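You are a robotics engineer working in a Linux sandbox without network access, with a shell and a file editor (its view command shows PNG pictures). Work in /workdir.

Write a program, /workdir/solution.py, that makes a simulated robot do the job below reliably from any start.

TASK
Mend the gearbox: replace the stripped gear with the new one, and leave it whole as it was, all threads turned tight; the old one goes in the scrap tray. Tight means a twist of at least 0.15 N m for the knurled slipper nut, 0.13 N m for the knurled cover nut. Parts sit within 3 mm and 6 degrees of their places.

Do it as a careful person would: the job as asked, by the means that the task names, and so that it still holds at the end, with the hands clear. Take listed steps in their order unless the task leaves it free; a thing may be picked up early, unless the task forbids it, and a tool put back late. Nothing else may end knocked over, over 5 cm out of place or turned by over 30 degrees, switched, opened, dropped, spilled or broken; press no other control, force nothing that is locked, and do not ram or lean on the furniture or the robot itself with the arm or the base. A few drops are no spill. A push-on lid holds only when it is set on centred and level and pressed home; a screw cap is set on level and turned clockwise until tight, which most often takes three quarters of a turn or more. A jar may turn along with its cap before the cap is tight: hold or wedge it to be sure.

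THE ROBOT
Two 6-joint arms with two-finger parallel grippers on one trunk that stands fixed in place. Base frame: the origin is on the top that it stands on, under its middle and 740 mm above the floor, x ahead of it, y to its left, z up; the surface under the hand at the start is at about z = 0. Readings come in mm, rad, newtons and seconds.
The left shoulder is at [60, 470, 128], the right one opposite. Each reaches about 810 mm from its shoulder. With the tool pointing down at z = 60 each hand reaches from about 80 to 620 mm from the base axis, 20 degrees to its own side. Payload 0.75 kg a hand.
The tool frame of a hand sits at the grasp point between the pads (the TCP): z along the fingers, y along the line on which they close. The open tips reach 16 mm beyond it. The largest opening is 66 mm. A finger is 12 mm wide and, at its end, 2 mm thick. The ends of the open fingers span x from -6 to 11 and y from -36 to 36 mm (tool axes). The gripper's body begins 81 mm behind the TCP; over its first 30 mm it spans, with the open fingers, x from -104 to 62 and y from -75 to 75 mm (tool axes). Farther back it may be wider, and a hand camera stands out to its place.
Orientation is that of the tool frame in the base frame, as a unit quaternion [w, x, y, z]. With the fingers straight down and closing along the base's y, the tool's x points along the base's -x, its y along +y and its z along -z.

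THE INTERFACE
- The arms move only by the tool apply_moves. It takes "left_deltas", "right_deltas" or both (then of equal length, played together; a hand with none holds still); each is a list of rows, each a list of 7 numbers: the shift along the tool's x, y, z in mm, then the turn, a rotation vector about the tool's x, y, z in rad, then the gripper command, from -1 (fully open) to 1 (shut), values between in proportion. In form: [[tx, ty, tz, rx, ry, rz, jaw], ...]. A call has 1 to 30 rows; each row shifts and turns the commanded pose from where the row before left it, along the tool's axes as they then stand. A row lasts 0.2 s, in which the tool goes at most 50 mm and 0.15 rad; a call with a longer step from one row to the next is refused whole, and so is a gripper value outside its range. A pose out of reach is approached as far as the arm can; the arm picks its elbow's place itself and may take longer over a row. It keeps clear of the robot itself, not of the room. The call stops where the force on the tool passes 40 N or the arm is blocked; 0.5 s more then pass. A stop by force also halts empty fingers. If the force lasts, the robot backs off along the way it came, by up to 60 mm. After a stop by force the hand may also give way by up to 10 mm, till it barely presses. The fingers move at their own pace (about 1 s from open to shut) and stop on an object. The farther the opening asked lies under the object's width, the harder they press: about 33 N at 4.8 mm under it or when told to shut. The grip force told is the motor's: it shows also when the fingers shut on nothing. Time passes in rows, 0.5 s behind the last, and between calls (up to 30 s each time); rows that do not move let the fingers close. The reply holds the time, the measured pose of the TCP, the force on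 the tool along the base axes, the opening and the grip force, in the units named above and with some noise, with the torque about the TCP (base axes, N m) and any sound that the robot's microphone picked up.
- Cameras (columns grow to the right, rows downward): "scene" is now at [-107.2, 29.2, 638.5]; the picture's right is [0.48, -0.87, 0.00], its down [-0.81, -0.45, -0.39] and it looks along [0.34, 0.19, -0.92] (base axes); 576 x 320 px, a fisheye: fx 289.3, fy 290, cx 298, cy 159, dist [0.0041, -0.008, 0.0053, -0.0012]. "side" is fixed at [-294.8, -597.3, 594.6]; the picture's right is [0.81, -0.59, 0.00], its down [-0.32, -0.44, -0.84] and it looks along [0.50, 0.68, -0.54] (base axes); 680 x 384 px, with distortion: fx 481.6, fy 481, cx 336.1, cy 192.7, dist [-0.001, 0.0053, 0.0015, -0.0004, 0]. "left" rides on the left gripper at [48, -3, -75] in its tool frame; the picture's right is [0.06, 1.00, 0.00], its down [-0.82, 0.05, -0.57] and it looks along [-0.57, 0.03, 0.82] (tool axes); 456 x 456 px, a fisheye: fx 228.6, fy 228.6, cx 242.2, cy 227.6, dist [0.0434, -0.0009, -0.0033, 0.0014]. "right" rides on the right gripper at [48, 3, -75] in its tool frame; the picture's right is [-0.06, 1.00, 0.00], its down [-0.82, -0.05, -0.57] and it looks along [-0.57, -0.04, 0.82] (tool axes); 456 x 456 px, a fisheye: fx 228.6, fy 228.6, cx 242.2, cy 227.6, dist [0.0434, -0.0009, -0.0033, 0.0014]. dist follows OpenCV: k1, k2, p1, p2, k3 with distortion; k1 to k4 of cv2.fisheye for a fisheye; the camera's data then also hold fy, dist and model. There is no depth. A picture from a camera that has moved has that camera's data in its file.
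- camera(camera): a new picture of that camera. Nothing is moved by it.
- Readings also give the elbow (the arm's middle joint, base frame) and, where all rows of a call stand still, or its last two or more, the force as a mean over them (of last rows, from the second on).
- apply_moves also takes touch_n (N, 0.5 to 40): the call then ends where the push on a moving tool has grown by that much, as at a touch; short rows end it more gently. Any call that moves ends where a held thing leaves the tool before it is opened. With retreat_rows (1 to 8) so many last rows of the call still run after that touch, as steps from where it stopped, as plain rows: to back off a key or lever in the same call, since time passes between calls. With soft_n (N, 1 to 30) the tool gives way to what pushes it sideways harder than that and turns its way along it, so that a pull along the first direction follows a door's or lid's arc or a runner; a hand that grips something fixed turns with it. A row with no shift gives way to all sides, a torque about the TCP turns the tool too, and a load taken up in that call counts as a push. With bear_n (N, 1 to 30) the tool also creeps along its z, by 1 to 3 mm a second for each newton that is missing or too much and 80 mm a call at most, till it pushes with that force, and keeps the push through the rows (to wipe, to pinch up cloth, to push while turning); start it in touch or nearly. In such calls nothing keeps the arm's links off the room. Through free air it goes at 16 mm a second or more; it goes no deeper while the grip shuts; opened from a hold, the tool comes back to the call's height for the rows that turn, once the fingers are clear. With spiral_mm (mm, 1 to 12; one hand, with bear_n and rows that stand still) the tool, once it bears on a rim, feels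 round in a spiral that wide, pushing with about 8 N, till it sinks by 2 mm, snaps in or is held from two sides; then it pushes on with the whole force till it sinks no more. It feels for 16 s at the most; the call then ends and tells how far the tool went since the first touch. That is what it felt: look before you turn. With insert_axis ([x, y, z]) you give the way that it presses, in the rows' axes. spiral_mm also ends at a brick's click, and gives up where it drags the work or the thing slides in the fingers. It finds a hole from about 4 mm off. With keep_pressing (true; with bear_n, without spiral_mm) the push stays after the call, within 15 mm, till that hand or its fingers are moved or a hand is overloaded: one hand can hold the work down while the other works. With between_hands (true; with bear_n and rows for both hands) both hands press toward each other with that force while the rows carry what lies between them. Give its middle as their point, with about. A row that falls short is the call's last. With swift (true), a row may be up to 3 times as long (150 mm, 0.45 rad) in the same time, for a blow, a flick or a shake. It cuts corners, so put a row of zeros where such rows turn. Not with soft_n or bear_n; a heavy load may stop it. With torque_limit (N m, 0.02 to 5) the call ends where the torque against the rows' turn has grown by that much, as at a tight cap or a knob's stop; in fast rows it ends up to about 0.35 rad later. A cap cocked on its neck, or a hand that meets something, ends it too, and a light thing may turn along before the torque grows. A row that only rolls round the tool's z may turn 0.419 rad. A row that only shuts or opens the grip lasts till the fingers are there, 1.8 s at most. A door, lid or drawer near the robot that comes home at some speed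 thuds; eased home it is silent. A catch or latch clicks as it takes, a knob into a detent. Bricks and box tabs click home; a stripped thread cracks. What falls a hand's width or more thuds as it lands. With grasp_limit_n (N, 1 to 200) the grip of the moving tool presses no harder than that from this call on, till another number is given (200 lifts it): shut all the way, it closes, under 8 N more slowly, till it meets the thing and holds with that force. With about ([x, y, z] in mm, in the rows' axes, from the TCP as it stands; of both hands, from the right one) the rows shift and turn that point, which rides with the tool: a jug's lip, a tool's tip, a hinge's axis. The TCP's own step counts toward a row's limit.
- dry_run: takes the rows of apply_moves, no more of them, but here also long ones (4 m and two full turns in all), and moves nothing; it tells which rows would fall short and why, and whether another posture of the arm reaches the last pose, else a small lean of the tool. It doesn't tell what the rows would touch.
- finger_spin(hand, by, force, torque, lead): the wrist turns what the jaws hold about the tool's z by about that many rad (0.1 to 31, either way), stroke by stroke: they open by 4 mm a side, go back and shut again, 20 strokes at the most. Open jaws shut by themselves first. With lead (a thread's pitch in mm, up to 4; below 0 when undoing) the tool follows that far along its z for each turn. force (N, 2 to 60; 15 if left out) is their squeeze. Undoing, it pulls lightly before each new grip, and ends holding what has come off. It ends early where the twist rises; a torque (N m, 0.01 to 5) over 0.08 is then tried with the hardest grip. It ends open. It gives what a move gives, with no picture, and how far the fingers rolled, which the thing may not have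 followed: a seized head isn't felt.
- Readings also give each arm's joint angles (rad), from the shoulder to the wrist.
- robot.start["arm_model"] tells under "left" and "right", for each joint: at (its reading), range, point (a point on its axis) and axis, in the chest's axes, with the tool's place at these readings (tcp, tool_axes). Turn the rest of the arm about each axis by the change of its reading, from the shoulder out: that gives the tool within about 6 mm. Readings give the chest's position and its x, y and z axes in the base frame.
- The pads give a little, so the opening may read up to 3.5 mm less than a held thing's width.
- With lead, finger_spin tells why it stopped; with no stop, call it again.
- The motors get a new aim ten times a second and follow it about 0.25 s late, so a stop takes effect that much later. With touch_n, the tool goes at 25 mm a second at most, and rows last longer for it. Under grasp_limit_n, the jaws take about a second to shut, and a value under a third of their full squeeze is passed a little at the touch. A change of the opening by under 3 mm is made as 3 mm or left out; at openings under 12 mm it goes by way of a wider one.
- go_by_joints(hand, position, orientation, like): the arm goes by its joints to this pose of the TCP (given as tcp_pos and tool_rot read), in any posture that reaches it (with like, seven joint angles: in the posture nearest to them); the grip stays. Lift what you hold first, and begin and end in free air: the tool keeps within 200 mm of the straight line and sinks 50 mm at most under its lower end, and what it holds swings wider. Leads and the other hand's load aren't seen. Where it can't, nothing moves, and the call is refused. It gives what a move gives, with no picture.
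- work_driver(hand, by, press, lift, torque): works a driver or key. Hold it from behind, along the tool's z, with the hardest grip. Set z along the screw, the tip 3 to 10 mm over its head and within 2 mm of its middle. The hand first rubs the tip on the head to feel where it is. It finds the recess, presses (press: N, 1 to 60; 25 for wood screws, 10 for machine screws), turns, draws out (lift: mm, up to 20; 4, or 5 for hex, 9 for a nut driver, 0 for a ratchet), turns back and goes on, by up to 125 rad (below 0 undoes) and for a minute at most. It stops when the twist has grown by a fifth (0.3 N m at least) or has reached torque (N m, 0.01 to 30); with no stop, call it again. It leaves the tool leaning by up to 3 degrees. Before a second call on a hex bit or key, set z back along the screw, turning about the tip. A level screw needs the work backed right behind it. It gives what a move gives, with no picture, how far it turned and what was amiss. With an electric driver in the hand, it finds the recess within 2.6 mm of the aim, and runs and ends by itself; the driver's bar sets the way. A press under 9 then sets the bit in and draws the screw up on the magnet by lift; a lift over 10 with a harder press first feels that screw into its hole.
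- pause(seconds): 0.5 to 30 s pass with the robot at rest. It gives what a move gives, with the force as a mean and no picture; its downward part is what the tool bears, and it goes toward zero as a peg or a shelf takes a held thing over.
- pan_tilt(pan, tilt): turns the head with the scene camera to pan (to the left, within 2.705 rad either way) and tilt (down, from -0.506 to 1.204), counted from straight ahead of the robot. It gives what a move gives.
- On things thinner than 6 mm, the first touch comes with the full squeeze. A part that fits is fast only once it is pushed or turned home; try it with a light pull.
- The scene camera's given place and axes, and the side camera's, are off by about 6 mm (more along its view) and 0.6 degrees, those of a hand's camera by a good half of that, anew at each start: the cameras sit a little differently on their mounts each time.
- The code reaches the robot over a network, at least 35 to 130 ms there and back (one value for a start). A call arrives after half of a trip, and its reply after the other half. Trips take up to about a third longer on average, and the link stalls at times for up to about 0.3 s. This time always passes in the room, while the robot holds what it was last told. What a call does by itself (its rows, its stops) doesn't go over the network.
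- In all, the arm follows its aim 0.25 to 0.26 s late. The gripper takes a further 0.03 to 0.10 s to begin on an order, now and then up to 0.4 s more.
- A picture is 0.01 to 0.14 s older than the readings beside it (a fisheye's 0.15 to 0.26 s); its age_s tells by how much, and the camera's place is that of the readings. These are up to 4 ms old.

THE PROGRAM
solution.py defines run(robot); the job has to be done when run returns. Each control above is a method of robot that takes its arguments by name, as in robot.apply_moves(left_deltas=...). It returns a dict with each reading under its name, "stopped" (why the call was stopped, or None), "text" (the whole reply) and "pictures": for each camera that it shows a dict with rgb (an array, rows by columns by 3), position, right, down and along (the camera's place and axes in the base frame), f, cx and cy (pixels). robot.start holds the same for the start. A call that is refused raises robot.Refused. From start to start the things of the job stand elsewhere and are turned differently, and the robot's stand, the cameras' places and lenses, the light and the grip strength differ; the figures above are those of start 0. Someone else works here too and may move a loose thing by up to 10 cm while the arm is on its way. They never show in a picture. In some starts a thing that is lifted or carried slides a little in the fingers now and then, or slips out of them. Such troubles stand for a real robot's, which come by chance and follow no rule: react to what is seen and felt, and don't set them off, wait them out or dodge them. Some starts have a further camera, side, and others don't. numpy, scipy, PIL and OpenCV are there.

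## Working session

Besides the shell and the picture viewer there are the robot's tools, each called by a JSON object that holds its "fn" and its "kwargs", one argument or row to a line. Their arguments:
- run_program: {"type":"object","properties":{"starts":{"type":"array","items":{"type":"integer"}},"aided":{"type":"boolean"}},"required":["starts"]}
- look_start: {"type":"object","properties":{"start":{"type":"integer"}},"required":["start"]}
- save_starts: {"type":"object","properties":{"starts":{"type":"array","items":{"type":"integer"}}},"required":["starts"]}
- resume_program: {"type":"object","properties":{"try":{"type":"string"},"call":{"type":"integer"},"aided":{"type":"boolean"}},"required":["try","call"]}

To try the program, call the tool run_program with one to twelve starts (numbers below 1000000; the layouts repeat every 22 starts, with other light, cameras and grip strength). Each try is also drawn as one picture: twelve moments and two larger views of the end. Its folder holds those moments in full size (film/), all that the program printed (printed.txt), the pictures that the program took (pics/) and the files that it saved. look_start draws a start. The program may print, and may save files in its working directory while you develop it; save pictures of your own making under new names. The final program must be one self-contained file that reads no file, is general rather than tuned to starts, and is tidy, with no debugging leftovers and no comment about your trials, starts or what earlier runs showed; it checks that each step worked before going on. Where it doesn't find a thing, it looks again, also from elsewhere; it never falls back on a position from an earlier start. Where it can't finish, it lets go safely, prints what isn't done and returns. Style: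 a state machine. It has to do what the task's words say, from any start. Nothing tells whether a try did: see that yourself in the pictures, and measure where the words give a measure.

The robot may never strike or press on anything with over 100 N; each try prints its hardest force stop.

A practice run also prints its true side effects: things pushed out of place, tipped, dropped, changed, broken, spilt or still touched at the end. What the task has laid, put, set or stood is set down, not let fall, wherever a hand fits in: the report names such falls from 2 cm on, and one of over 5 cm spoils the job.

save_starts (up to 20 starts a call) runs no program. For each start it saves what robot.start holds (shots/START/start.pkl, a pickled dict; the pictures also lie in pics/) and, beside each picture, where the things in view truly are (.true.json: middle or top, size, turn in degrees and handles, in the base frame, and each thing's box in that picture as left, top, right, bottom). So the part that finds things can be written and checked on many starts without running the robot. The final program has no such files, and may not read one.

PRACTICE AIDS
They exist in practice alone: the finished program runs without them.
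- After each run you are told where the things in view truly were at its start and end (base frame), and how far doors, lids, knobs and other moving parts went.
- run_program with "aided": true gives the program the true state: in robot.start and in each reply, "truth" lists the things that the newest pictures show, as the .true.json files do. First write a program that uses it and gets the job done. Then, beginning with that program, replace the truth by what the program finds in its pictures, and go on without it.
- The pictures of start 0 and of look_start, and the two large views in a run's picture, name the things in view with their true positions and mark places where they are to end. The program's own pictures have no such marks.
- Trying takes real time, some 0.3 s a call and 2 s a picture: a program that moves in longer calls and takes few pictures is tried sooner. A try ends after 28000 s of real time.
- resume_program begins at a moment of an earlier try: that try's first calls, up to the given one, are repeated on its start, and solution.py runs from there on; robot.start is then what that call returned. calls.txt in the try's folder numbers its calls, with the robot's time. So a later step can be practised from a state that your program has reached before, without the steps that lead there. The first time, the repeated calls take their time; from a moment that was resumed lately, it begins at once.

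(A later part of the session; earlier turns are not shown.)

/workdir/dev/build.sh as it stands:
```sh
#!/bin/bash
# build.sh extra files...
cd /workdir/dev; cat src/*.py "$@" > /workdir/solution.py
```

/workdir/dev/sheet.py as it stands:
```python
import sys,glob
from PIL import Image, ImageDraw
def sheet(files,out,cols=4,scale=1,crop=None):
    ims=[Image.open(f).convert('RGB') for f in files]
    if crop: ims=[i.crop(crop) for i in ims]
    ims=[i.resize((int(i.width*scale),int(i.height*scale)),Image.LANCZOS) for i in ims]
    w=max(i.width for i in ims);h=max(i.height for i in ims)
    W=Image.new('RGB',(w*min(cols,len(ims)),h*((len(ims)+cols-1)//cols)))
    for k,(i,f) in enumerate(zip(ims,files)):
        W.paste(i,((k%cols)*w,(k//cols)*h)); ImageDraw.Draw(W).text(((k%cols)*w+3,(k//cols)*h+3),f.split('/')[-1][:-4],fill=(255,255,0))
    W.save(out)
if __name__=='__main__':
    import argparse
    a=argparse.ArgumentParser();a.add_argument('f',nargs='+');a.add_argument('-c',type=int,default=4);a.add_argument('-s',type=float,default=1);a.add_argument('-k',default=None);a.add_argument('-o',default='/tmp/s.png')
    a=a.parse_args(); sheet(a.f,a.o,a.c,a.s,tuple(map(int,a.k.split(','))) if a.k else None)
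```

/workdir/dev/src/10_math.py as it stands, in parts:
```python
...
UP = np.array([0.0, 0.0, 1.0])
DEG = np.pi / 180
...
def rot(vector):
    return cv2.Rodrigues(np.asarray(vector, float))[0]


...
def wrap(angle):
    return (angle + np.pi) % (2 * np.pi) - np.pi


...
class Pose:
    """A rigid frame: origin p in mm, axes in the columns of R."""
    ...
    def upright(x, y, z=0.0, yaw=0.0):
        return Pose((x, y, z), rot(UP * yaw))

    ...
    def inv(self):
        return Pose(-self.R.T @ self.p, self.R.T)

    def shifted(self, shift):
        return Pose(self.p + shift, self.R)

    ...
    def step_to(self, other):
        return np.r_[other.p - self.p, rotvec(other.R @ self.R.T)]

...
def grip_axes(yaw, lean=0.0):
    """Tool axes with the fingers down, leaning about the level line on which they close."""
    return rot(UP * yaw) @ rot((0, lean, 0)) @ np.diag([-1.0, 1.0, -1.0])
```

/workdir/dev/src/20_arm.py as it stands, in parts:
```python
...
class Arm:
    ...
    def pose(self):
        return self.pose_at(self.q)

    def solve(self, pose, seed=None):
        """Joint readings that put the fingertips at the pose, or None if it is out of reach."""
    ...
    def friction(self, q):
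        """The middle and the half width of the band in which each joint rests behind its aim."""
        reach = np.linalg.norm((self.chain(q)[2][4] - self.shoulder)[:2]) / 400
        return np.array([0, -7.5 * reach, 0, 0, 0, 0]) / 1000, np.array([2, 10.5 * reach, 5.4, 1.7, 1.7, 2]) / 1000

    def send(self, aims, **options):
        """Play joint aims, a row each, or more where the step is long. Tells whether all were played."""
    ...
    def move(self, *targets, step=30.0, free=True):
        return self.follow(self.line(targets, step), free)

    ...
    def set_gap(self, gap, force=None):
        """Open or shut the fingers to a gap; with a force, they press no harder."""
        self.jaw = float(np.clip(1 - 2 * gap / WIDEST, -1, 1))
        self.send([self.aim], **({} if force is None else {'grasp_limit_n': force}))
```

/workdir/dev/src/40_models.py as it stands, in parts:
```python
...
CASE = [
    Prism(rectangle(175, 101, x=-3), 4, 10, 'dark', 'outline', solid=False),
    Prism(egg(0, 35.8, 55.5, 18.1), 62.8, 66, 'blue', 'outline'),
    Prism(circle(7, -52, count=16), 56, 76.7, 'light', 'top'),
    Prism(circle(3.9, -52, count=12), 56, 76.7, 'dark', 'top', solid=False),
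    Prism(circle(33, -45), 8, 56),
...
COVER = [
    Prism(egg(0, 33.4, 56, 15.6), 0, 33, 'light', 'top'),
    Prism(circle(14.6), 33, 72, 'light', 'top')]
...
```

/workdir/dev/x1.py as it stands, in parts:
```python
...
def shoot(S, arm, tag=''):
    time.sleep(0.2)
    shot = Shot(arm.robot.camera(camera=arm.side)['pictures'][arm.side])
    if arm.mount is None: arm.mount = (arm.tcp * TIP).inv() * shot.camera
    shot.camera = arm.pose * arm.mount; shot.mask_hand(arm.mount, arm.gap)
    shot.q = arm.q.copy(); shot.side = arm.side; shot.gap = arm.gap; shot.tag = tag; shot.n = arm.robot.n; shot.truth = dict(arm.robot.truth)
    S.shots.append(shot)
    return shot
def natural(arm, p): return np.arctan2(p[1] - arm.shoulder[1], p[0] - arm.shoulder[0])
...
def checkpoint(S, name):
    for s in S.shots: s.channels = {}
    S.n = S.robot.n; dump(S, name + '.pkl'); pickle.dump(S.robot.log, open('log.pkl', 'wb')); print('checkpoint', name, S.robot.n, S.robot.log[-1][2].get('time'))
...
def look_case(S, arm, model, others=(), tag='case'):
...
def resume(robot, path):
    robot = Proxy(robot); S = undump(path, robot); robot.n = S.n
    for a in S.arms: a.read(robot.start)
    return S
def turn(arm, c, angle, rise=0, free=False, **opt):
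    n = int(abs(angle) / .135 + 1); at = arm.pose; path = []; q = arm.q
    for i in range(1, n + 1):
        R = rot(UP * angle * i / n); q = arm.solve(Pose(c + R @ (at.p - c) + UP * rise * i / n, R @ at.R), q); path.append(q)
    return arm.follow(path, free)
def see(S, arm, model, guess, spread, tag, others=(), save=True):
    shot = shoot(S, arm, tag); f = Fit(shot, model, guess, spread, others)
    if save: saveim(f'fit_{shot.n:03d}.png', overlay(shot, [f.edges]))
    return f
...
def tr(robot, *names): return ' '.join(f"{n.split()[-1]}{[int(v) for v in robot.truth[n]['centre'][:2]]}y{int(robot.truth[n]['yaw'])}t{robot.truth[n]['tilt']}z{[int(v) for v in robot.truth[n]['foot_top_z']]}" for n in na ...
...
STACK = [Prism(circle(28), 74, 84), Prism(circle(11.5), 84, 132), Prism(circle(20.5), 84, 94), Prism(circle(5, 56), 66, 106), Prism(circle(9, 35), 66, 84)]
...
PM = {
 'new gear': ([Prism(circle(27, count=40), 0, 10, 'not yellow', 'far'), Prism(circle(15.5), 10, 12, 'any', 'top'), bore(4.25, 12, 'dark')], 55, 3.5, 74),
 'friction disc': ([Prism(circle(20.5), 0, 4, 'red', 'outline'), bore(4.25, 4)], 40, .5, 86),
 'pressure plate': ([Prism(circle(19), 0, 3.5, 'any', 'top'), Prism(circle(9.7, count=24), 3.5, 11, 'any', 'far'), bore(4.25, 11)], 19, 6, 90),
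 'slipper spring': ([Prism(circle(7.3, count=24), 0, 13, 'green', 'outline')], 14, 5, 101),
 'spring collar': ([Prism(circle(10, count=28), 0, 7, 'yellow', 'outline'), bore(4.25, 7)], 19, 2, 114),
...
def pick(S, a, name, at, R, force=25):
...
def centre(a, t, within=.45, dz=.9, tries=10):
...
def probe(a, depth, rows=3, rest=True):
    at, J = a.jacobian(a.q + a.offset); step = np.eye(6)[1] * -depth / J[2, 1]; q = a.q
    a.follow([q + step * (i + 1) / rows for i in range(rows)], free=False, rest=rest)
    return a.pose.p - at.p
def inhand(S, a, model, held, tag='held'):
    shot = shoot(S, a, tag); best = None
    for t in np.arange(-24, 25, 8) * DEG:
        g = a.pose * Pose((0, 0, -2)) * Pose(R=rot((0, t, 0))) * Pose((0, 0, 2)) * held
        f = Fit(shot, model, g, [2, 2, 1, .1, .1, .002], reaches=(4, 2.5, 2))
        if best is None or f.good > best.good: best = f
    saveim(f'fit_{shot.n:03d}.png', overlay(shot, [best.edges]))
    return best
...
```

View /tmp/s.png

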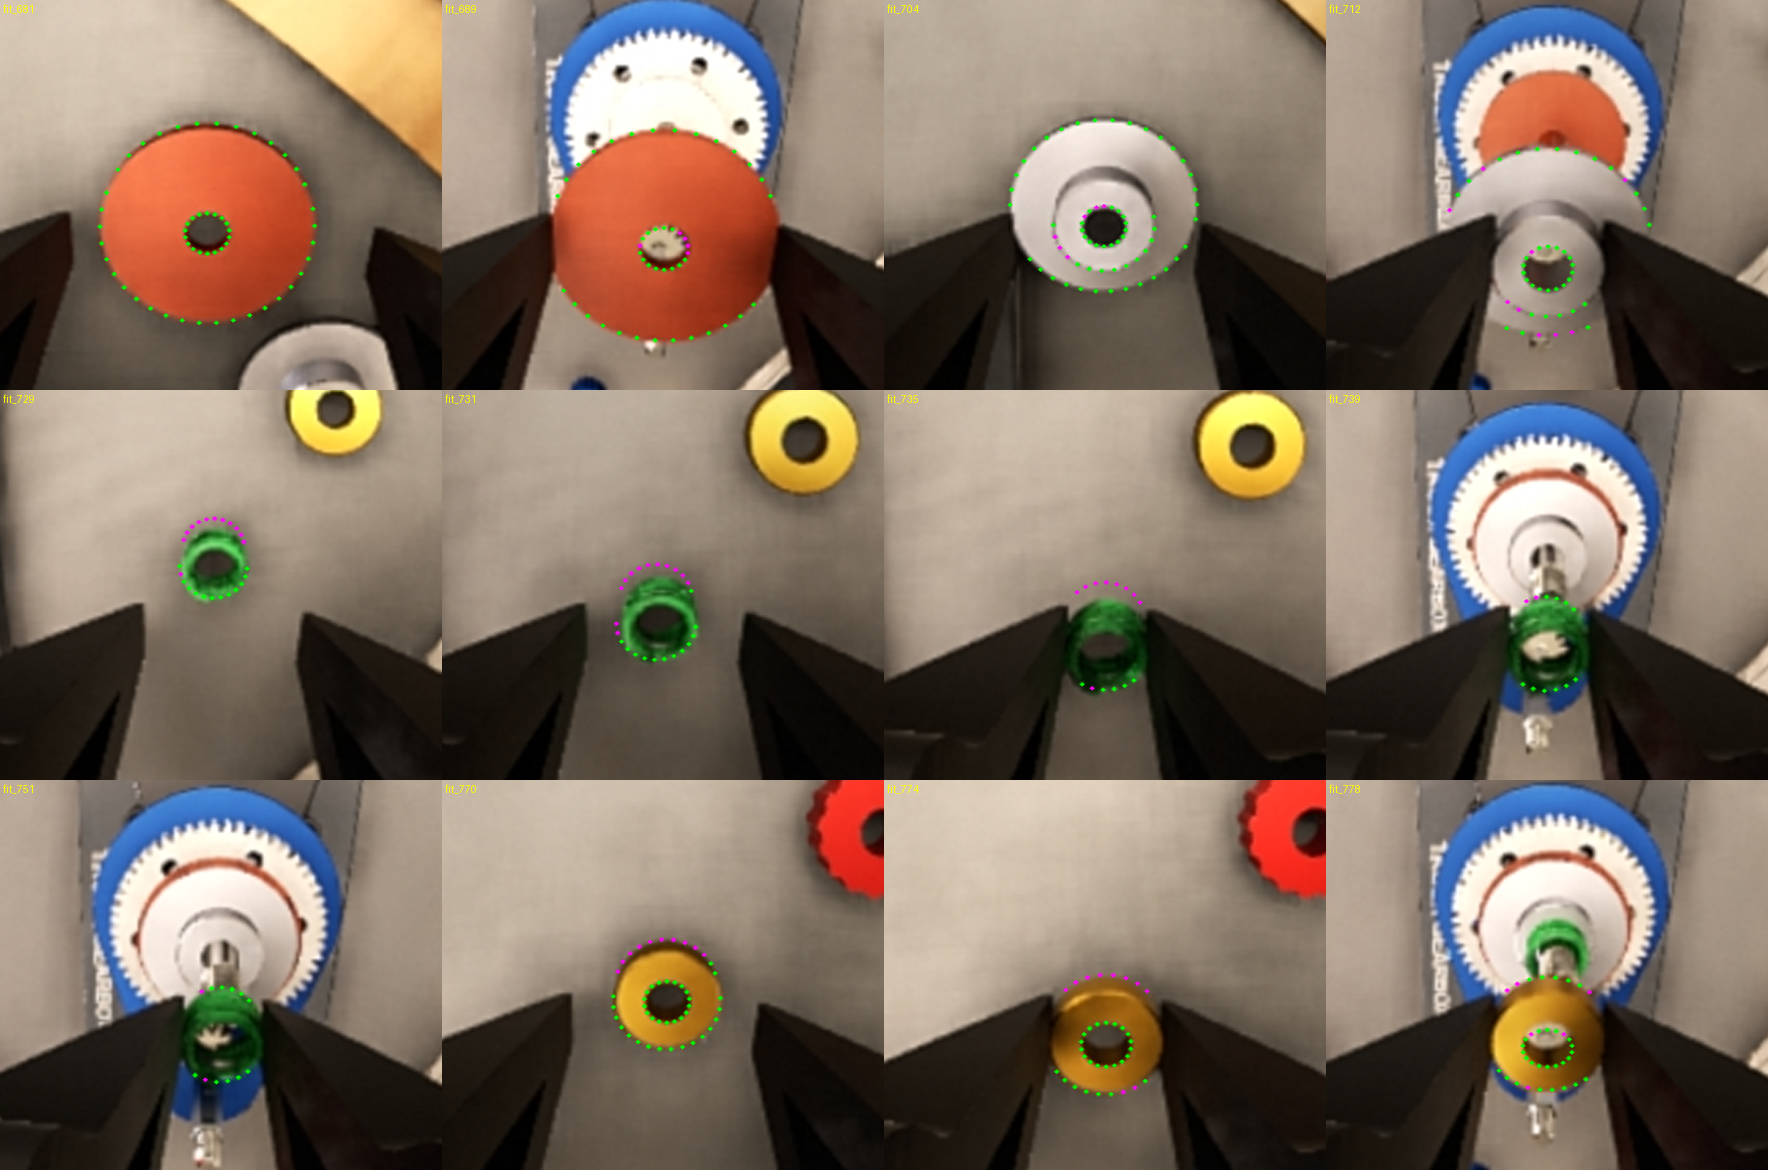

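```bash
cd /workdir/dev; cat >> x1.py <<'EOF'
def onto_tip(S, a, name, held, R, x, foot):
    model, width, depth, seat = PM[name]; robot = S.robot
    def target(z, d=0): return Pose(S.places['case']((x, 0, z)) - R @ held.p + d, R)
    a.set_gap(0, 200)
    a.move(Pose([*a.pose.p[:2], 170], a.pose.R), Pose([*target(foot).p[:2], 170], R), target(foot + 13))
    shot = look_case(S, a, CASE + STACK, [(model, a.pose * held)])
    h = inhand(S, a, model, held); print('inhand', (a.pose.inv() * h.pose).p - held.p, 'tilt', round(h.pose.tilt / DEG, 1), h.good, h.count)
    a.move(target(foot + 6), step=3); n = centre(a, target(foot + 4.5), .6); e0 = target(foot).step_to(a.pose)[:3]
    mv = probe(a, 9); h = inhand(S, a, model, held)
    print(n, 'from', e0.round(1), 'to', (e0 + mv).round(1), 'tilt', round(h.pose.tilt / DEG, 1), h.good, tr(robot, name))
    return target
EOF
cat > m.py <<'EOF'
def run(robot):
    S = resume(robot, '/workdir/runs/024_start21/collaron.pkl'); robot = S.robot; a, r = S.arms; S.shots = []
    name = 'knurled slipper nut'; model, width, depth, seat = PM[name]
    y0 = natural(a, S.places['case'].p) + 1.6; R = grip_axes(y0)
    held = pick(S, a, name, (278, 172, 0), R)
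    t = onto_tip(S, a, name, held, R, 0, 128.5)
    checkpoint(S, 'redtip')
    z = a.pose.p[2]
    for k in range(6):
        c = (a.pose * held).p
        turn(a, c, -3.2, -1.25 * 3.2 / 6.28 - .5); shoot(S, a, 'turned'); print(k, (a.pose * held).p - c, a.reply['left_force'], a.reply['left_torque'], tr(robot, name))
        a.set_gap(34); turn(a, c, 3.2, 0, True)
        f = see(S, a, model, Pose([*c[:2], c[2] - .6]), [2, 2, 1, .01, .01, .002], 'nut'); print('   seen', f.pose.p, f.good, f.count, tr(robot, name))
        centre(a, Pose(f.pose.p - R @ held.p, R), .8); held = a.pose.inv() * f.pose; a.set_gap(0, 15)
    checkpoint(S, 'red6')
EOF
./build.sh devlib.py x1.py m.py
```

```text
(no output)
```

{"fn": "resume_program", "kwargs": {
  "try": "024_start21",
  "call": 796,
  "aided": true
}}

```text
start 21: the program ran to its end; ended at 1543 s after 90 calls; force stops 0; side effects: slipper nut is still touched; picture: runs/025_start21/film.png
truly, at the start (base frame, mm): gearbox case middle [206.0, 8.0, 65.0], turned -52.0 degrees; new gear middle [174.0, 315.0, 12.0], turned -87.0 degrees; clutch cover middle [219.0, -9.0, 102.0], turned -52.0 degrees; knurled cover nut middle [242.0, -38.0, 105.0], turned -52.0 degrees; scrap tray top [156.0, -211.0, 4.0], turned -112.0 degrees; leaflet middle [431.0, 18.0, 133.0], turned -88.0 degrees; scrap tray middle [156.0, -211.0, 14.0], turned -112.0 degrees; ribbed board middle [177.0, 267.0, 7.0], turned -87.0 degrees
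truly, at the end (base frame, mm): gearbox case middle [204.0, 5.0, 65.0], turned -54.0 degrees; new gear middle [206.0, 2.0, 80.0], turned -75.0 degrees; friction disc middle [206.0, 2.0, 88.0], turned -68.0 degrees; pressure plate middle [206.0, 2.0, 96.0], turned -69.0 degrees; spring collar middle [206.0, 2.0, 118.0], turned -59.0 degrees; clutch cover middle [297.0, 264.0, 36.0], turned -55.0 degrees; knurled slipper nut middle [206.0, 2.0, 130.0], turned -57.0 degrees; knurled cover nut middle [279.0, -151.0, 7.0], turned -19.0 degrees; stripped gear middle [150.0, -204.0, 10.0], turned -111.0 degrees; scrap tray top [156.0, -211.0, 4.0], turned -112.0 degrees; leaflet middle [433.0, 16.0, 133.0], turned -88.0 degrees; scrap tray middle [156.0, -211.0, 14.0], turned -112.0 degrees; ribbed board middle [176.0, 267.0, 7.0], turned -87.0 degrees
pick knurled slipper nut 33 29 25 37 far-near [0.14 0.3  0.01] miss [-0.96 -0.47  0.64] gap 21.6 held [-0.22 -0.1   2.51] exp [-0.15 -0.03  2.37] tilt 1.0 nut[279, 171]y-53t0z[14, 25]
look left [-0.03  0.55 -0.06 -0.09] z -0.18 tilt 0.32 83 99
inhand [-1.79  0.17 -0.25] tilt 10.2 23 36
2 from [0.1 0.2 5. ] to [-0.1 -0.4 -0.2] tilt 5.8 32 nut[206, 2]y-54t0z[128, 139]
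checkpoint redtip 814 None
0 [-0.58 -0.04 -0.44] [-0.1, -3.4, 3.6] [0.38, 0.15, 0.11] nut[206, 2]y123t0z[128, 139]
   seen [208.01   1.7  126.66] 34 46 nut[206, 2]y123t0z[128, 139]
1 [-2.35  0.91 -0.59] [-3.8, 15.1, 0.7] [-0.28, -0.07, 0.02] nut[206, 2]y-60t0z[127, 138]
   seen [207.84   1.62 125.73] 35 46 nut[206, 2]y-60t0z[127, 138]
2 [-1.92 -0.11 -0.57] [-2.1, 7.6, -1.8] [-0.29, -0.04, 0.01] nut[206, 2]y118t0z[126, 137]
   seen [208.29   1.79 124.9 ] 35 46 nut[206, 2]y118t0z[126, 137]
3 [-3.38  0.11 -0.67] [-1.5, 2.4, -0.4] [-0.15, 0.1, 0.03] nut[206, 2]y-63t0z[126, 137]
   seen [208.1    1.85 124.26] 36 46 nut[206, 2]y-63t0z[126, 137]
4 [-1.97  0.34 -0.5 ] [2.6, -7.4, 6.5] [0.33, 0.14, 0.03] nut[206, 2]y117t0z[125, 136]
   seen [208.72   1.87 122.68] 38 45 nut[206, 2]y117t0z[125, 136]
5 [-3.38 -0.06 -0.51] [-0.5, 1.8, 0.7] [0.27, 0.1, 0.08] nut[206, 2]y-63t0z[125, 136]
   seen [208.8    2.06 121.34] 40 46 nut[206, 2]y-57t0z[125, 136]
checkpoint red6 886 1543.1
```

```bash
cd /workdir/dev; cat >> x1.py <<'EOF'
def turn2(arm, c, angle, rise=0, step=.135, **opt):
    n = int(abs(angle) / step + 1); at = arm.pose; path = []; q = arm.q
    for i in range(1, n + 1):
        R = rot(UP * angle * i / n); q = arm.solve(Pose(c + R @ (at.p - c) + UP * rise * i / n, R @ at.R), q); path.append(q)
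    aims = [p + arm.friction(p)[0] for p in path]
    ok = arm.send(aims + aims[-1:] * 3, **opt)
    return ok, wrap(arm.pose.yaw - at.yaw), (arm.q - path[-1]) * 1000
EOF
cat > m.py <<'EOF'
def run(robot):
    S = resume(robot, '/workdir/runs/025_start21/red6.pkl'); robot = S.robot; a, r = S.arms; S.shots = []
    name = 'knurled slipper nut'; model, width, depth, seat = PM[name]
    y0 = natural(a, S.places['case'].p) + 1.6; R = grip_axes(y0); z = 124.7
    a.set_gap(34)
    for k in range(8):
        look_case(S, a, CASE + STACK); c = S.places['case']((0, 0, z))
        centre(a, Pose(c + UP * 2.5 + R[:, 0] * 0, R), .8); a.set_gap(0, 200); t0 = a.reply['left_torque']
        res = turn2(a, c, -3.0, -.6, torque_limit=.25); z -= .6
        print(k, res, t0, a.reply['left_torque'], a.gap, a.reply['left_finger_force'], tr(robot, name, 'gearbox case')); shoot(S, a, 'turned'); print(tr(robot, name))
        if not res[0]: break
        a.set_gap(34); turn(a, c, 3.0, 0, True)
    checkpoint(S, 'redstop')
    for k in range(6):
        res = turn2(a, c, -.04, 0, step=.02); shoot(S, a, 'more')
        print(k, res, a.reply['left_torque'], a.reply.get('left_mean torque'), tr(robot, name, 'gearbox case'))
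    print(a.reply['text'])
EOF
./build.sh devlib.py x1.py m.py
```

```text
(no output)
```

{"fn": "resume_program", "kwargs": {
  "try": "025_start21",
  "call": 886,
  "aided": true
}}

```text
start 21: the program ran to its end; ended at 1686 s after 78 calls; force stops 0; side effects: slipper nut is still touched; picture: runs/026_start21/film.png
truly, at the start (base frame, mm): gearbox case middle [206.0, 8.0, 65.0], turned -52.0 degrees; new gear middle [174.0, 315.0, 12.0], turned -87.0 degrees; clutch cover middle [219.0, -9.0, 102.0], turned -52.0 degrees; knurled cover nut middle [242.0, -38.0, 105.0], turned -52.0 degrees; scrap tray top [156.0, -211.0, 4.0], turned -112.0 degrees; leaflet middle [431.0, 18.0, 133.0], turned -88.0 degrees; scrap tray middle [156.0, -211.0, 14.0], turned -112.0 degrees; ribbed board middle [177.0, 267.0, 7.0], turned -87.0 degrees
truly, at the end (base frame, mm): gearbox case middle [204.0, 5.0, 65.0], turned -54.0 degrees; new gear middle [206.0, 2.0, 80.0], turned -76.0 degrees; friction disc middle [206.0, 2.0, 88.0], turned -69.0 degrees; pressure plate middle [206.0, 2.0, 95.0], turned -70.0 degrees; slipper spring middle [206.0, 2.0, 107.0], turned -60.0 degrees; spring collar middle [206.0, 2.0, 117.0], turned -62.0 degrees; clutch cover middle [297.0, 264.0, 36.0], turned -55.0 degrees; knurled slipper nut middle [205.0, 2.0, 126.0], turned -79.0 degrees; knurled cover nut middle [279.0, -151.0, 7.0], turned -19.0 degrees; stripped gear middle [150.0, -204.0, 10.0], turned -111.0 degrees; scrap tray top [156.0, -211.0, 4.0], turned -112.0 degrees; leaflet middle [433.0, 16.0, 133.0], turned -88.0 degrees; scrap tray middle [156.0, -211.0, 14.0], turned -112.0 degrees; ribbed board middle [176.0, 267.0, 7.0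], turned -87.0 degrees
ed in row 12 (left hand): the torque grew by the amount asked; the commanded pose is now the measured one ['stops so far: 1, the hardest at 40 N', 'stopped in row 12 (left hand): the torque grew by the amount asked; the commanded pose is now the measured one']
6 (False, np.float64(-1.4668156293433823), array([  -5.68,    5.81,  -10.76,    1.08,    0.53, 1527.41])) [0.14, 0.04, -0.04] [0.17, 0.15, -0.12] 21.6 32.0 nut[205, 2]y-78t0z[121, 132] case[204, 5]y-54t0z[0, 131]
nut[205, 2]y-77t0z[121, 132]
checkpoint redstop 952 None
0 (True, np.float64(0.002925231564271158), array([-0.17, -0.2 ,  0.06, -0.16, -0.15, 42.77])) [0.12, 0.3, 0.16] None nut[205, 2]y-78t0z[121, 132] case[204, 5]y-54t0z[0, 131]
1 (True, np.float64(-0.00635429054752823), array([-0.13, -0.59,  1.2 , -0.21, -1.69, 33.53])) [0.19, -0.21, 0.12] None nut[205, 2]y-78t0z[121, 132] case[204, 5]y-54t0z[0, 131]
2 (True, np.float64(-0.0021826297257181437), array([-0.16, -2.16,  2.71, -0.15, -2.84, 37.66])) [-0.29, -0.17, 0.1] None nut[205, 2]y-78t0z[121, 132] case[204, 5]y-54t0z[0, 131]
3 (True, np.float64(-0.003670759148223013), array([-0.12, -1.55,  3.  , -0.47, -3.36, 36.24])) [-0.06, -0.02, 0.14] None nut[205, 2]y-78t0z[121, 132] case[204, 5]y-54t0z[0, 131]
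4 (True, np.float64(-0.0034129095670882847), array([ 0.04, -3.41,  5.56, -0.32, -6.36, 36.62])) [-0.28, -0.24, 0.15] None nut[205, 2]y-79t0z[121, 132] case[204, 5]y-54t0z[0, 131]
5 (True, np.float64(-0.0036375384228568564), array([-0.05, -2.22,  2.7 , -0.6 , -3.08, 36.35])) [-0.26, -0.03, 0.12] None nut[205, 2]y-79t0z[121, 132] case[204, 5]y-54t0z[0, 131]
time: 1685.2
left_tcp_pos: [205.1, -7.3, 142.3]
left_tool_rot: [0.03, 0.57, 0.821, 0.002]
left_force: [-1.0, -0.5, -6.5]
left_mean force: [0.16, -1.49, -6.19]
left_torque: [-0.26, -0.03, 0.12]
left_finger_gap: 21.2
left_finger_force: 31.9
left_joint angles: [1.292, 0.478, 0.0, 1.175, -0.04, 1.445, 0.08]
left_elbow: [113.0, 285.9, 366.9]
right_tcp_pos: [227.2, -336.9, 216.7]
right_tool_rot: [-0.021, -0.25, 0.968, 0.014]
right_force: [-0.4, 0.3, -0.3]
right_mean force: [0.2, 0.04, -0.12]
right_torque: [0.0, 0.04, 0.0]
right_finger_gap: 43.6
right_finger_force: 0.0
right_joint angles: [0.634, -0.463, 0.0, 2.056, 0.042, 1.578, 0.127]
right_elbow: [-5.1, -517.8, 423.1]
left joints allow a turn about the tool's z of: [2.967, -2.967]
chest position: [-0.0, 0.1, 128.0]
chest axes: [[1.0, 0.0, 0.0], [0.0, 1.0, 0.0], [0.0, 0.0, 1.0]]
head pan, tilt: [-0.464, 1.201]
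stops so far: 1, the hardest at 40 N
```

```bash
cd /workdir/runs/026_start21; cat printed.txt
```

```text
look left [ 0.06 -0.2   0.03  0.21] z -0.15 tilt 0.22 73 89
0 (True, np.float64(-2.994348470530035), array([ 2.52,  3.91, -6.9 , -0.87,  7.11,  8.24])) [-0.18, -0.02, 0.03] [0.13, -0.04, 0.04] 21.2 31.9 nut[206, 2]y131t0z[124, 135] case[204, 5]y-54t0z[0, 131]
nut[206, 2]y131t0z[124, 135]
look left [0.33 0.12 0.01 0.  ] z -0.14 tilt 0.21 72 88
1 (True, np.float64(-2.9918483413185832), array([ 2.46,  3.67, -5.88,  2.15,  5.59, 10.45])) [-0.19, -0.03, 0.0] [0.38, 0.15, 0.08] 21.6 31.9 nut[206, 2]y-41t0z[123, 134] case[204, 5]y-54t0z[0, 131]
nut[206, 2]y-41t0z[123, 134]
look left [-0.07 -0.1  -0.01  0.04] z -0.15 tilt 0.23 72 88
2 (True, np.float64(-2.9970526944235205), array([ 3.7 , -2.16,  2.84, -0.51, -3.12,  6.7 ])) [-0.16, 0.03, -0.04] [0.38, 0.1, 0.03] 22.0 32.0 nut[205, 2]y148t0z[123, 134] case[204, 5]y-54t0z[0, 131]
nut[205, 2]y148t0z[123, 134]
look left [-0.29  0.13  0.02 -0.13] z -0.13 tilt 0.21 73 87
3 (True, np.float64(-2.9944336589402836), array([ 3.15, -0.58,  1.02, -0.31, -2.49,  8.75])) [0.19, 0.09, -0.02] [0.32, 0.25, 0.04] 21.6 32.1 nut[205, 2]y-22t0z[122, 133] case[204, 5]y-54t0z[0, 131]
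nut[205, 2]y-22t0z[122, 133]
look left [ 0.2  -0.02 -0.03  0.03] z -0.16 tilt 0.2 72 88
4 (True, np.float64(-2.993806004526901), array([ 3.56,  0.31, -1.18, -0.76,  1.16,  9.81])) [-0.28, -0.09, 0.01] [0.34, 0.04, 0.05] 21.2 32.3 nut[205, 2]y165t0z[122, 133] case[204, 5]y-54t0z[0, 131]
nut[205, 2]y165t0z[122, 133]
look left [-0.14  0.01  0.02  0.01] z -0.14 tilt 0.17 71 88
5 (True, np.float64(-2.9935643038617963), array([ 2.83,  6.12, -9.85, -0.36, 10.34,  9.3 ])) [-0.23, -0.09, -0.01] [0.38, 0.14, 0.05] 21.6 32.1 nut[205, 2]y-6t0z[121, 132] case[204, 5]y-54t0z[0, 131]
nut[205, 2]y-6t0z[121, 132]
look left [-0.11  0.02 -0.   -0.01] z -0.15 tilt 0.19 71 88
  !! 951 apply_moves stopped in row 12 (left hand): the torque grew by the amount asked; the commanded pose is now the measured one ['stops so far: 1, the hardest at 40 N', 'stopped in row 12 (left hand): the torque grew by the amount asked; the commanded pose is now the measured one']
6 (False, np.float64(-1.4668156293433823), array([  -5.68,    5.81,  -10.76,    1.08,    0.53, 1527.41])) [0.14, 0.04, -0.04] [0.17, 0.15, -0.12] 21.6 32.0 nut[205, 2]y-78t0z[121, 132] case[204, 5]y-54t0z[0, 131]
nut[205, 2]y-77t0z[121, 132]
checkpoint redstop 952 None
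0 (True, np.float64(0.002925231564271158), array([-0.17, -0.2 ,  0.06, -0.16, -0.15, 42.77])) [0.12, 0.3, 0.16] None nut[205, 2]y-78t0z[121, 132] case[204, 5]y-54t0z[0, 131]
1 (True, np.float64(-0.00635429054752823), array([-0.13, -0.59,  1.2 , -0.21, -1.69, 33.53])) [0.19, -0.21, 0.12] None nut[205, 2]y-78t0z[121, 132] case[204, 5]y-54t0z[0, 131]
2 (True, np.float64(-0.0021826297257181437), array([-0.16, -2.16,  2.71, -0.15, -2.84, 37.66])) [-0.29, -0.17, 0.1] None nut[205, 2]y-78t0z[121, 132] case[204, 5]y-54t0z[0, 131]
3 (True, np.float64(-0.003670759148223013), array([-0.12, -1.55,  3.  , -0.47, -3.36, 36.24])) [-0.06, -0.02, 0.14] None nut[205, 2]y-78t0z[121, 132] case[204, 5]y-54t0z[0, 131]
4 (True, np.float64(-0.0034129095670882847), array([ 0.04, -3.41,  5.56, -0.32, -6.36, 36.62])) [-0.28, -0.24, 0.15] None nut[205, 2]y-79t0z[121, 132] case[204, 5]y-54t0z[0, 131]
5 (True, np.float64(-0.0036375384228568564), array([-0.05, -2.22,  2.7 , -0.6 , -3.08, 36.35])) [-0.26, -0.03, 0.12] None nut[205, 2]y-79t0z[121, 132] case[204, 5]y-54t0z[0, 131]
time: 1685.2
left_tcp_pos: [205.1, -7.3, 142.3]
left_tool_rot: [0.03, 0.57, 0.821, 0.002]
left_force: [-1.0, -0.5, -6.5]
left_mean force: [0.16, -1.49, -6.19]
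left_torque: [-0.26, -0.03, 0.12]
left_finger_gap: 21.2
left_finger_force: 31.9
left_joint angles: [1.292, 0.478, 0.0, 1.175, -0.04, 1.445, 0.08]
left_elbow: [113.0, 285.9, 366.9]
right_tcp_pos: [227.2, -336.9, 216.7]
right_tool_rot: [-0.021, -0.25, 0.968, 0.014]
right_force: [-0.4, 0.3, -0.3]
right_mean force: [0.2, 0.04, -0.12]
right_torque: [0.0, 0.04, 0.0]
right_finger_gap: 43.6
right_finger_force: 0.0
right_joint angles: [0.634, -0.463, 0.0, 2.056, 0.042, 1.578, 0.127]
right_elbow: [-5.1, -517.8, 423.1]
left joints allow a turn about the tool's z of: [2.967, -2.967]
chest position: [-0.0, 0.1, 128.0]
chest axes: [[1.0, 0.0, 0.0], [0.0, 1.0, 0.0], [0.0, 0.0, 1.0]]
head pan, tilt: [-0.464, 1.201]
stops so far: 1, the hardest at 40 N
```

```bash
cd /workdir/dev; cat > m.py <<'EOF'
def run(robot):
    S = resume(robot, '/workdir/runs/026_start21/redstop.pkl'); robot = S.robot; a, r = S.arms; S.shots = []
    name = 'knurled slipper nut'; c = S.places['case']((0, 0, 121)); y0 = a.pose.yaw
    for lag in (.02, .04, .05, .06, .07, .08, .09, .1, .1, .12, .15, .2, .3):
        res = turn2(a, c, -lag, 0, step=.02); T = [a.reply['left_torque'][2]]
        for i in range(3): T.append(robot.pause(seconds=.5)['left_torque'][2])
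        shoot(S, a, 'more')
        print(lag, 'hand', round(wrap(a.pose.yaw - y0) / DEG, 1), 'lag', res[2][5].round(), T, a.gap, tr(robot, name, 'gearbox case'))
EOF
./build.sh devlib.py x1.py m.py
```

```text
(no output)
```

{"fn": "resume_program", "kwargs": {
  "try": "026_start21",
  "call": 952,
  "aided": true
}}

```text
start 21: the program ran to its end; ended at 1750 s after 65 calls; force stops 0; side effects: slipper nut is still touched; picture: runs/027_start21/film.png
truly, at the start (base frame, mm): gearbox case middle [206.0, 8.0, 65.0], turned -52.0 degrees; new gear middle [174.0, 315.0, 12.0], turned -87.0 degrees; clutch cover middle [219.0, -9.0, 102.0], turned -52.0 degrees; knurled cover nut middle [242.0, -38.0, 105.0], turned -52.0 degrees; scrap tray top [156.0, -211.0, 4.0], turned -112.0 degrees; leaflet middle [431.0, 18.0, 133.0], turned -88.0 degrees; scrap tray middle [156.0, -211.0, 14.0], turned -112.0 degrees; ribbed board middle [177.0, 267.0, 7.0], turned -87.0 degrees
truly, at the end (base frame, mm): gearbox case middle [204.0, 5.0, 65.0], turned -55.0 degrees; new gear middle [205.0, 2.0, 80.0], turned -77.0 degrees; friction disc middle [206.0, 2.0, 88.0], turned -71.0 degrees; pressure plate middle [205.0, 2.0, 95.0], turned -73.0 degrees; slipper spring middle [206.0, 2.0, 107.0], turned -65.0 degrees; spring collar middle [205.0, 2.0, 117.0], turned -69.0 degrees; clutch cover middle [297.0, 264.0, 36.0], turned -55.0 degrees; knurled slipper nut middle [205.0, 2.0, 126.0], turned -90.0 degrees; knurled cover nut middle [279.0, -151.0, 7.0], turned -19.0 degrees; stripped gear middle [150.0, -204.0, 10.0], turned -111.0 degrees; scrap tray top [156.0, -211.0, 4.0], turned -112.0 degrees; leaflet middle [433.0,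 16.0, 133.0], turned -88.0 degrees; scrap tray middle [156.0, -211.0, 14.0], turned -112.0 degrees; ribbed board middle [176.0, 267.0, 7.0], turned -87.0 degrees
0.02 hand 0.3 lag 25.0 [0.02, 0.07, 0.1, 0.06] 21.2 nut[205, 2]y-77t0z[121, 132] case[204, 5]y-54t0z[0, 131]
0.04 hand 0.1 lag 37.0 [0.14, 0.12, 0.11, 0.12] 21.2 nut[205, 2]y-78t0z[121, 132] case[204, 5]y-54t0z[0, 131]
0.05 hand -0.3 lag 42.0 [0.17, 0.16, 0.13, 0.08] 21.2 nut[205, 2]y-78t0z[121, 132] case[204, 5]y-54t0z[0, 131]
0.06 hand -1.4 lag 41.0 [0.22, 0.19, 0.13, 0.12] 21.2 nut[205, 2]y-79t0z[121, 132] case[204, 5]y-54t0z[0, 131]
0.07 hand -3.1 lag 40.0 [0.23, 0.15, 0.15, 0.11] 21.6 nut[205, 2]y-81t0z[121, 132] case[204, 5]y-54t0z[0, 131]
0.08 hand -5.1 lag 44.0 [0.22, 0.18, 0.15, 0.11] 21.6 nut[205, 2]y-82t0z[121, 132] case[204, 5]y-54t0z[0, 131]
0.09 hand -7.4 lag 50.0 [0.3, 0.21, 0.19, 0.13] 21.6 nut[205, 2]y-84t0z[121, 132] case[204, 5]y-54t0z[0, 131]
0.1 hand -10.3 lag 49.0 [0.3, 0.22, 0.2, 0.16] 21.6 nut[205, 2]y-86t0z[121, 132] case[204, 5]y-54t0z[0, 131]
0.1 hand -13.7 lag 41.0 [0.24, 0.14, 0.15, 0.14] 21.6 nut[205, 2]y-87t0z[121, 132] case[204, 5]y-54t0z[0, 131]
0.12 hand -18.3 lag 38.0 [0.19, 0.13, 0.11, 0.09] 21.6 nut[205, 2]y-87t0z[121, 132] case[204, 5]y-55t0z[0, 131]
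0.15 hand -24.6 lag 40.0 [0.2, 0.18, 0.16, 0.16] 21.6 nut[205, 2]y-88t0z[121, 132] case[204, 5]y-55t0z[0, 131]
0.2 hand -34.6 lag 26.0 [0.04, 0.05, 0.04, -0.01] 21.2 nut[205, 2]y-88t0z[121, 132] case[204, 5]y-55t0z[0, 131]
0.3 hand -49.1 lag 47.0 [0.3, 0.2, 0.14, 0.21] 21.6 nut[205, 2]y-90t0z[121, 132] case[204, 5]y-55t0z[0, 131]
```

```bash
cd /workdir/dev; cat > m.py <<'EOF'
def run(robot):
    S = resume(robot, '/workdir/runs/026_start21/redstop.pkl'); robot = S.robot; a, r = S.arms; S.shots = []
    name = 'clutch cover'
    a.set_gap(50); a.move(Pose([*a.pose.p[:2], 170], a.pose.R), step=10)
    at = Pose.upright(283, 279, 0, -55 * DEG)
    yaws = [at.yaw + k * np.pi / 2 for k in (-1, 1, 3)]
    gy = min(yaws, key=lambda y: abs(wrap(y - natural(a, at.p)))); print('gy', gy / DEG, natural(a, at.p) / DEG)
    R = grip_axes(gy); rel = gy - at.yaw
    a.move(Pose([*at.p[:2], 170], R), Pose([*at.p[:2], 105], R))
    f = see(S, a, COVER, at, [6, 6, .2, .002, .002, .1], 'cover far'); at = Pose.upright(*f.pose.p[:2], 0, f.pose.yaw); R = grip_axes(at.yaw + rel)
    a.move(Pose([*at.p[:2], 80], R), step=6)
    g = see(S, a, COVER, at, [3, 3, .2, .002, .002, .05], 'cover near'); at = Pose.upright(*g.pose.p[:2], 0, g.pose.yaw); R = grip_axes(at.yaw + rel)
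    a.move(Pose([*at.p[:2], 52], R), step=6); centre(a, Pose([*at.p[:2], 52], R), .8); a.set_gap(0, 200); p = a.pose
    a.move(p.shifted(UP * 15), step=4, free=False)
    h = see(S, a, COVER, a.pose * p.inv() * at, [2, 2, .5, .03, .03, .03], 'cover held'); held = a.pose.inv() * h.pose
    print(f.good, f.count, g.good, g.count, h.good, h.count, f.pose.step_to(g.pose) * [1, 1, 1, 57, 57, 57], (p.inv() * at).step_to(held) * [1, 1, 1, 57, 57, 57], a.gap, tr(robot, name))
    def target(z): return S.places['case'] * Pose((0, 0, z)) * held.inv()
    a.move(Pose([*a.pose.p[:2], 200], a.pose.R), target(148))
    look_case(S, a, CASE + STACK, [(COVER, a.pose * held)])
    h = see(S, a, COVER, a.pose * held, [2, 2, .5, .03, .03, .03], 'cover held'); print(held.step_to(a.pose.inv() * h.pose) * [1, 1, 1, 57, 57, 57], h.good, h.count)
    centre(a, target(140), 1.0)
    S.held = held; checkpoint(S, 'coverover')
    for z in (115, 100, 85):
        a.move(target(z), step=5, free=False); look_case(S, a, CASE, [(COVER, a.pose * held)])
        h = see(S, a, COVER, a.pose * held, [2, 2, .5, .03, .03, .03], 'cover held'); print(z, target(z).step_to(a.pose) * [1, 1, 1, 57, 57, 57], held.step_to(a.pose.inv() * h.pose) * [1, 1, 1, 57, 57, 57], h.good, h.count, tr(robot, name))
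    centre(a, target(80), .6); print(target(80).step_to(a.pose) * [1, 1, 1, 57, 57, 57])
    checkpoint(S, 'coverlow')
    for i in range(3):
        mv = probe(a, 7); shoot(S, a, 'cover probe'); print(mv, target(66).step_to(a.pose) * [1, 1, 1, 57, 57, 57], tr(robot, name, 'gearbox case'))
    checkpoint(S, 'coverdown')
EOF
./build.sh devlib.py x1.py m.py
```

```text
(no output)
```

{"fn": "resume_program", "kwargs": {
  "try": "026_start21",
  "call": 952,
  "aided": true
}}

```text
start 21: the program ran to its end; ended at 1739 s after 48 calls; force stops 0; side effects: slipper cover is still touched; picture: runs/028_start21/film.png
truly, at the start (base frame, mm): gearbox case middle [206.0, 8.0, 65.0], turned -52.0 degrees; new gear middle [174.0, 315.0, 12.0], turned -87.0 degrees; clutch cover middle [219.0, -9.0, 102.0], turned -52.0 degrees; knurled cover nut middle [242.0, -38.0, 105.0], turned -52.0 degrees; scrap tray top [156.0, -211.0, 4.0], turned -112.0 degrees; leaflet middle [431.0, 18.0, 133.0], turned -88.0 degrees; scrap tray middle [156.0, -211.0, 14.0], turned -112.0 degrees; ribbed board middle [177.0, 267.0, 7.0], turned -87.0 degrees
truly, at the end (base frame, mm): gearbox case middle [204.0, 5.0, 65.0], turned -54.0 degrees; new gear middle [206.0, 2.0, 80.0], turned -76.0 degrees; friction disc middle [206.0, 2.0, 88.0], turned -69.0 degrees; pressure plate middle [206.0, 2.0, 95.0], turned -70.0 degrees; slipper spring middle [206.0, 2.0, 107.0], turned -60.0 degrees; spring collar middle [205.0, 2.0, 117.0], turned -61.0 degrees; clutch cover middle [217.0, -15.0, 119.0], turned -52.0 degrees; knurled slipper nut middle [205.0, 2.0, 126.0], turned -77.0 degrees; knurled cover nut middle [279.0, -151.0, 7.0], turned -19.0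 degrees; stripped gear middle [150.0, -204.0, 10.0], turned -111.0 degrees; scrap tray top [156.0, -211.0, 4.0], turned -112.0 degrees; leaflet middle [433.0, 16.0, 133.0], turned -88.0 degrees; scrap tray middle [156.0, -211.0, 14.0], turned -112.0 degrees; ribbed board middle [176.0, 267.0, 7.0], turned -87.0 degrees
gy 35.0 -40.594946316675475
61 85 51 78 31 59 [-0.08  0.06  0.01  0.01 -0.01  0.08] [-0.47  0.4   0.39 -0.37 -0.93 -0.5 ] 32.0 cover[294, 265]y-55t0z[14, 86]
look left [-1.02  0.96  0.15 -0.15] z 0.01 tilt 0.15 42 50
[-1.38  0.37  0.04 -0.76 -2.27 -0.43] 38 57
checkpoint coverover 975 1709.2
look left [ 0.72 -0.43 -0.06  0.07] z -0.05 tilt 0.23 50 60
115 [-1.05 -0.37 -1.88  0.01  0.13 -0.14] [-1.37  0.47  0.05 -0.61 -2.32 -0.44] 42 57 cover[215, -13]y-54t1z[113, 187]
look left [-0.07 -0.27  0.01 -0.23] z -0.05 tilt 0.22 61 71
100 [ 0.79 -2.11  2.46 -0.61 -0.07  0.16] [-1.35  0.3   0.04 -0.53 -2.32 -0.56] 39 57 cover[217, -16]y-54t2z[101, 177]
look left [-0.17 -0.24  0.03 -0.21] z -0.01 tilt 0.18 53 63
85 [ 0.79 -3.8  15.93 -2.13 -0.68  0.14] [-1.47  2.01  0.03 -2.03 -0.68 -0.92] 37 58 cover[217, -17]y-54t1z[101, 175]
[ 0.96 -1.29 -0.94 -0.09  0.23  0.24]
checkpoint coverlow 994 1732.7
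[-0.72 -0.42 -7.09] [ 0.24 -1.71  5.98  0.78  0.5   0.18] cover[217, -15]y-52t2z[83, 159] case[204, 5]y-54t0z[0, 131]
[-0.07  0.12 -1.73] [ 0.17 -1.59  4.25  1.08  0.36  0.28] cover[217, -15]y-52t2z[82, 157] case[204, 5]y-54t0z[0, 131]
[ 0.01 -0.25 -0.21] [ 0.19 -1.84  4.04  1.15  0.19  0.4 ] cover[217, -15]y-52t1z[82, 156] case[204, 5]y-54t0z[0, 131]
checkpoint coverdown 1000 None
```

```bash
cd /workdir/runs/028_start21; head -8 printed.txt;  python ../../dev/sheet.py -c 4 -s .55 fit_*.png
```

```text
gy 35.0 -40.594946316675475
61 85 51 78 31 59 [-0.08  0.06  0.01  0.01 -0.01  0.08] [-0.47  0.4   0.39 -0.37 -0.93 -0.5 ] 32.0 cover[294, 265]y-55t0z[14, 86]
look left [-1.02  0.96  0.15 -0.15] z 0.01 tilt 0.15 42 50
[-1.38  0.37  0.04 -0.76 -2.27 -0.43] 38 57
checkpoint coverover 975 1709.2
look left [ 0.72 -0.43 -0.06  0.07] z -0.05 tilt 0.23 50 60
115 [-1.05 -0.37 -1.88  0.01  0.13 -0.14] [-1.37  0.47  0.05 -0.61 -2.32 -0.44] 42 57 cover[215, -13]y-54t1z[113, 187]
look left [-0.07 -0.27  0.01 -0.23] z -0.05 tilt 0.22 61 71
```

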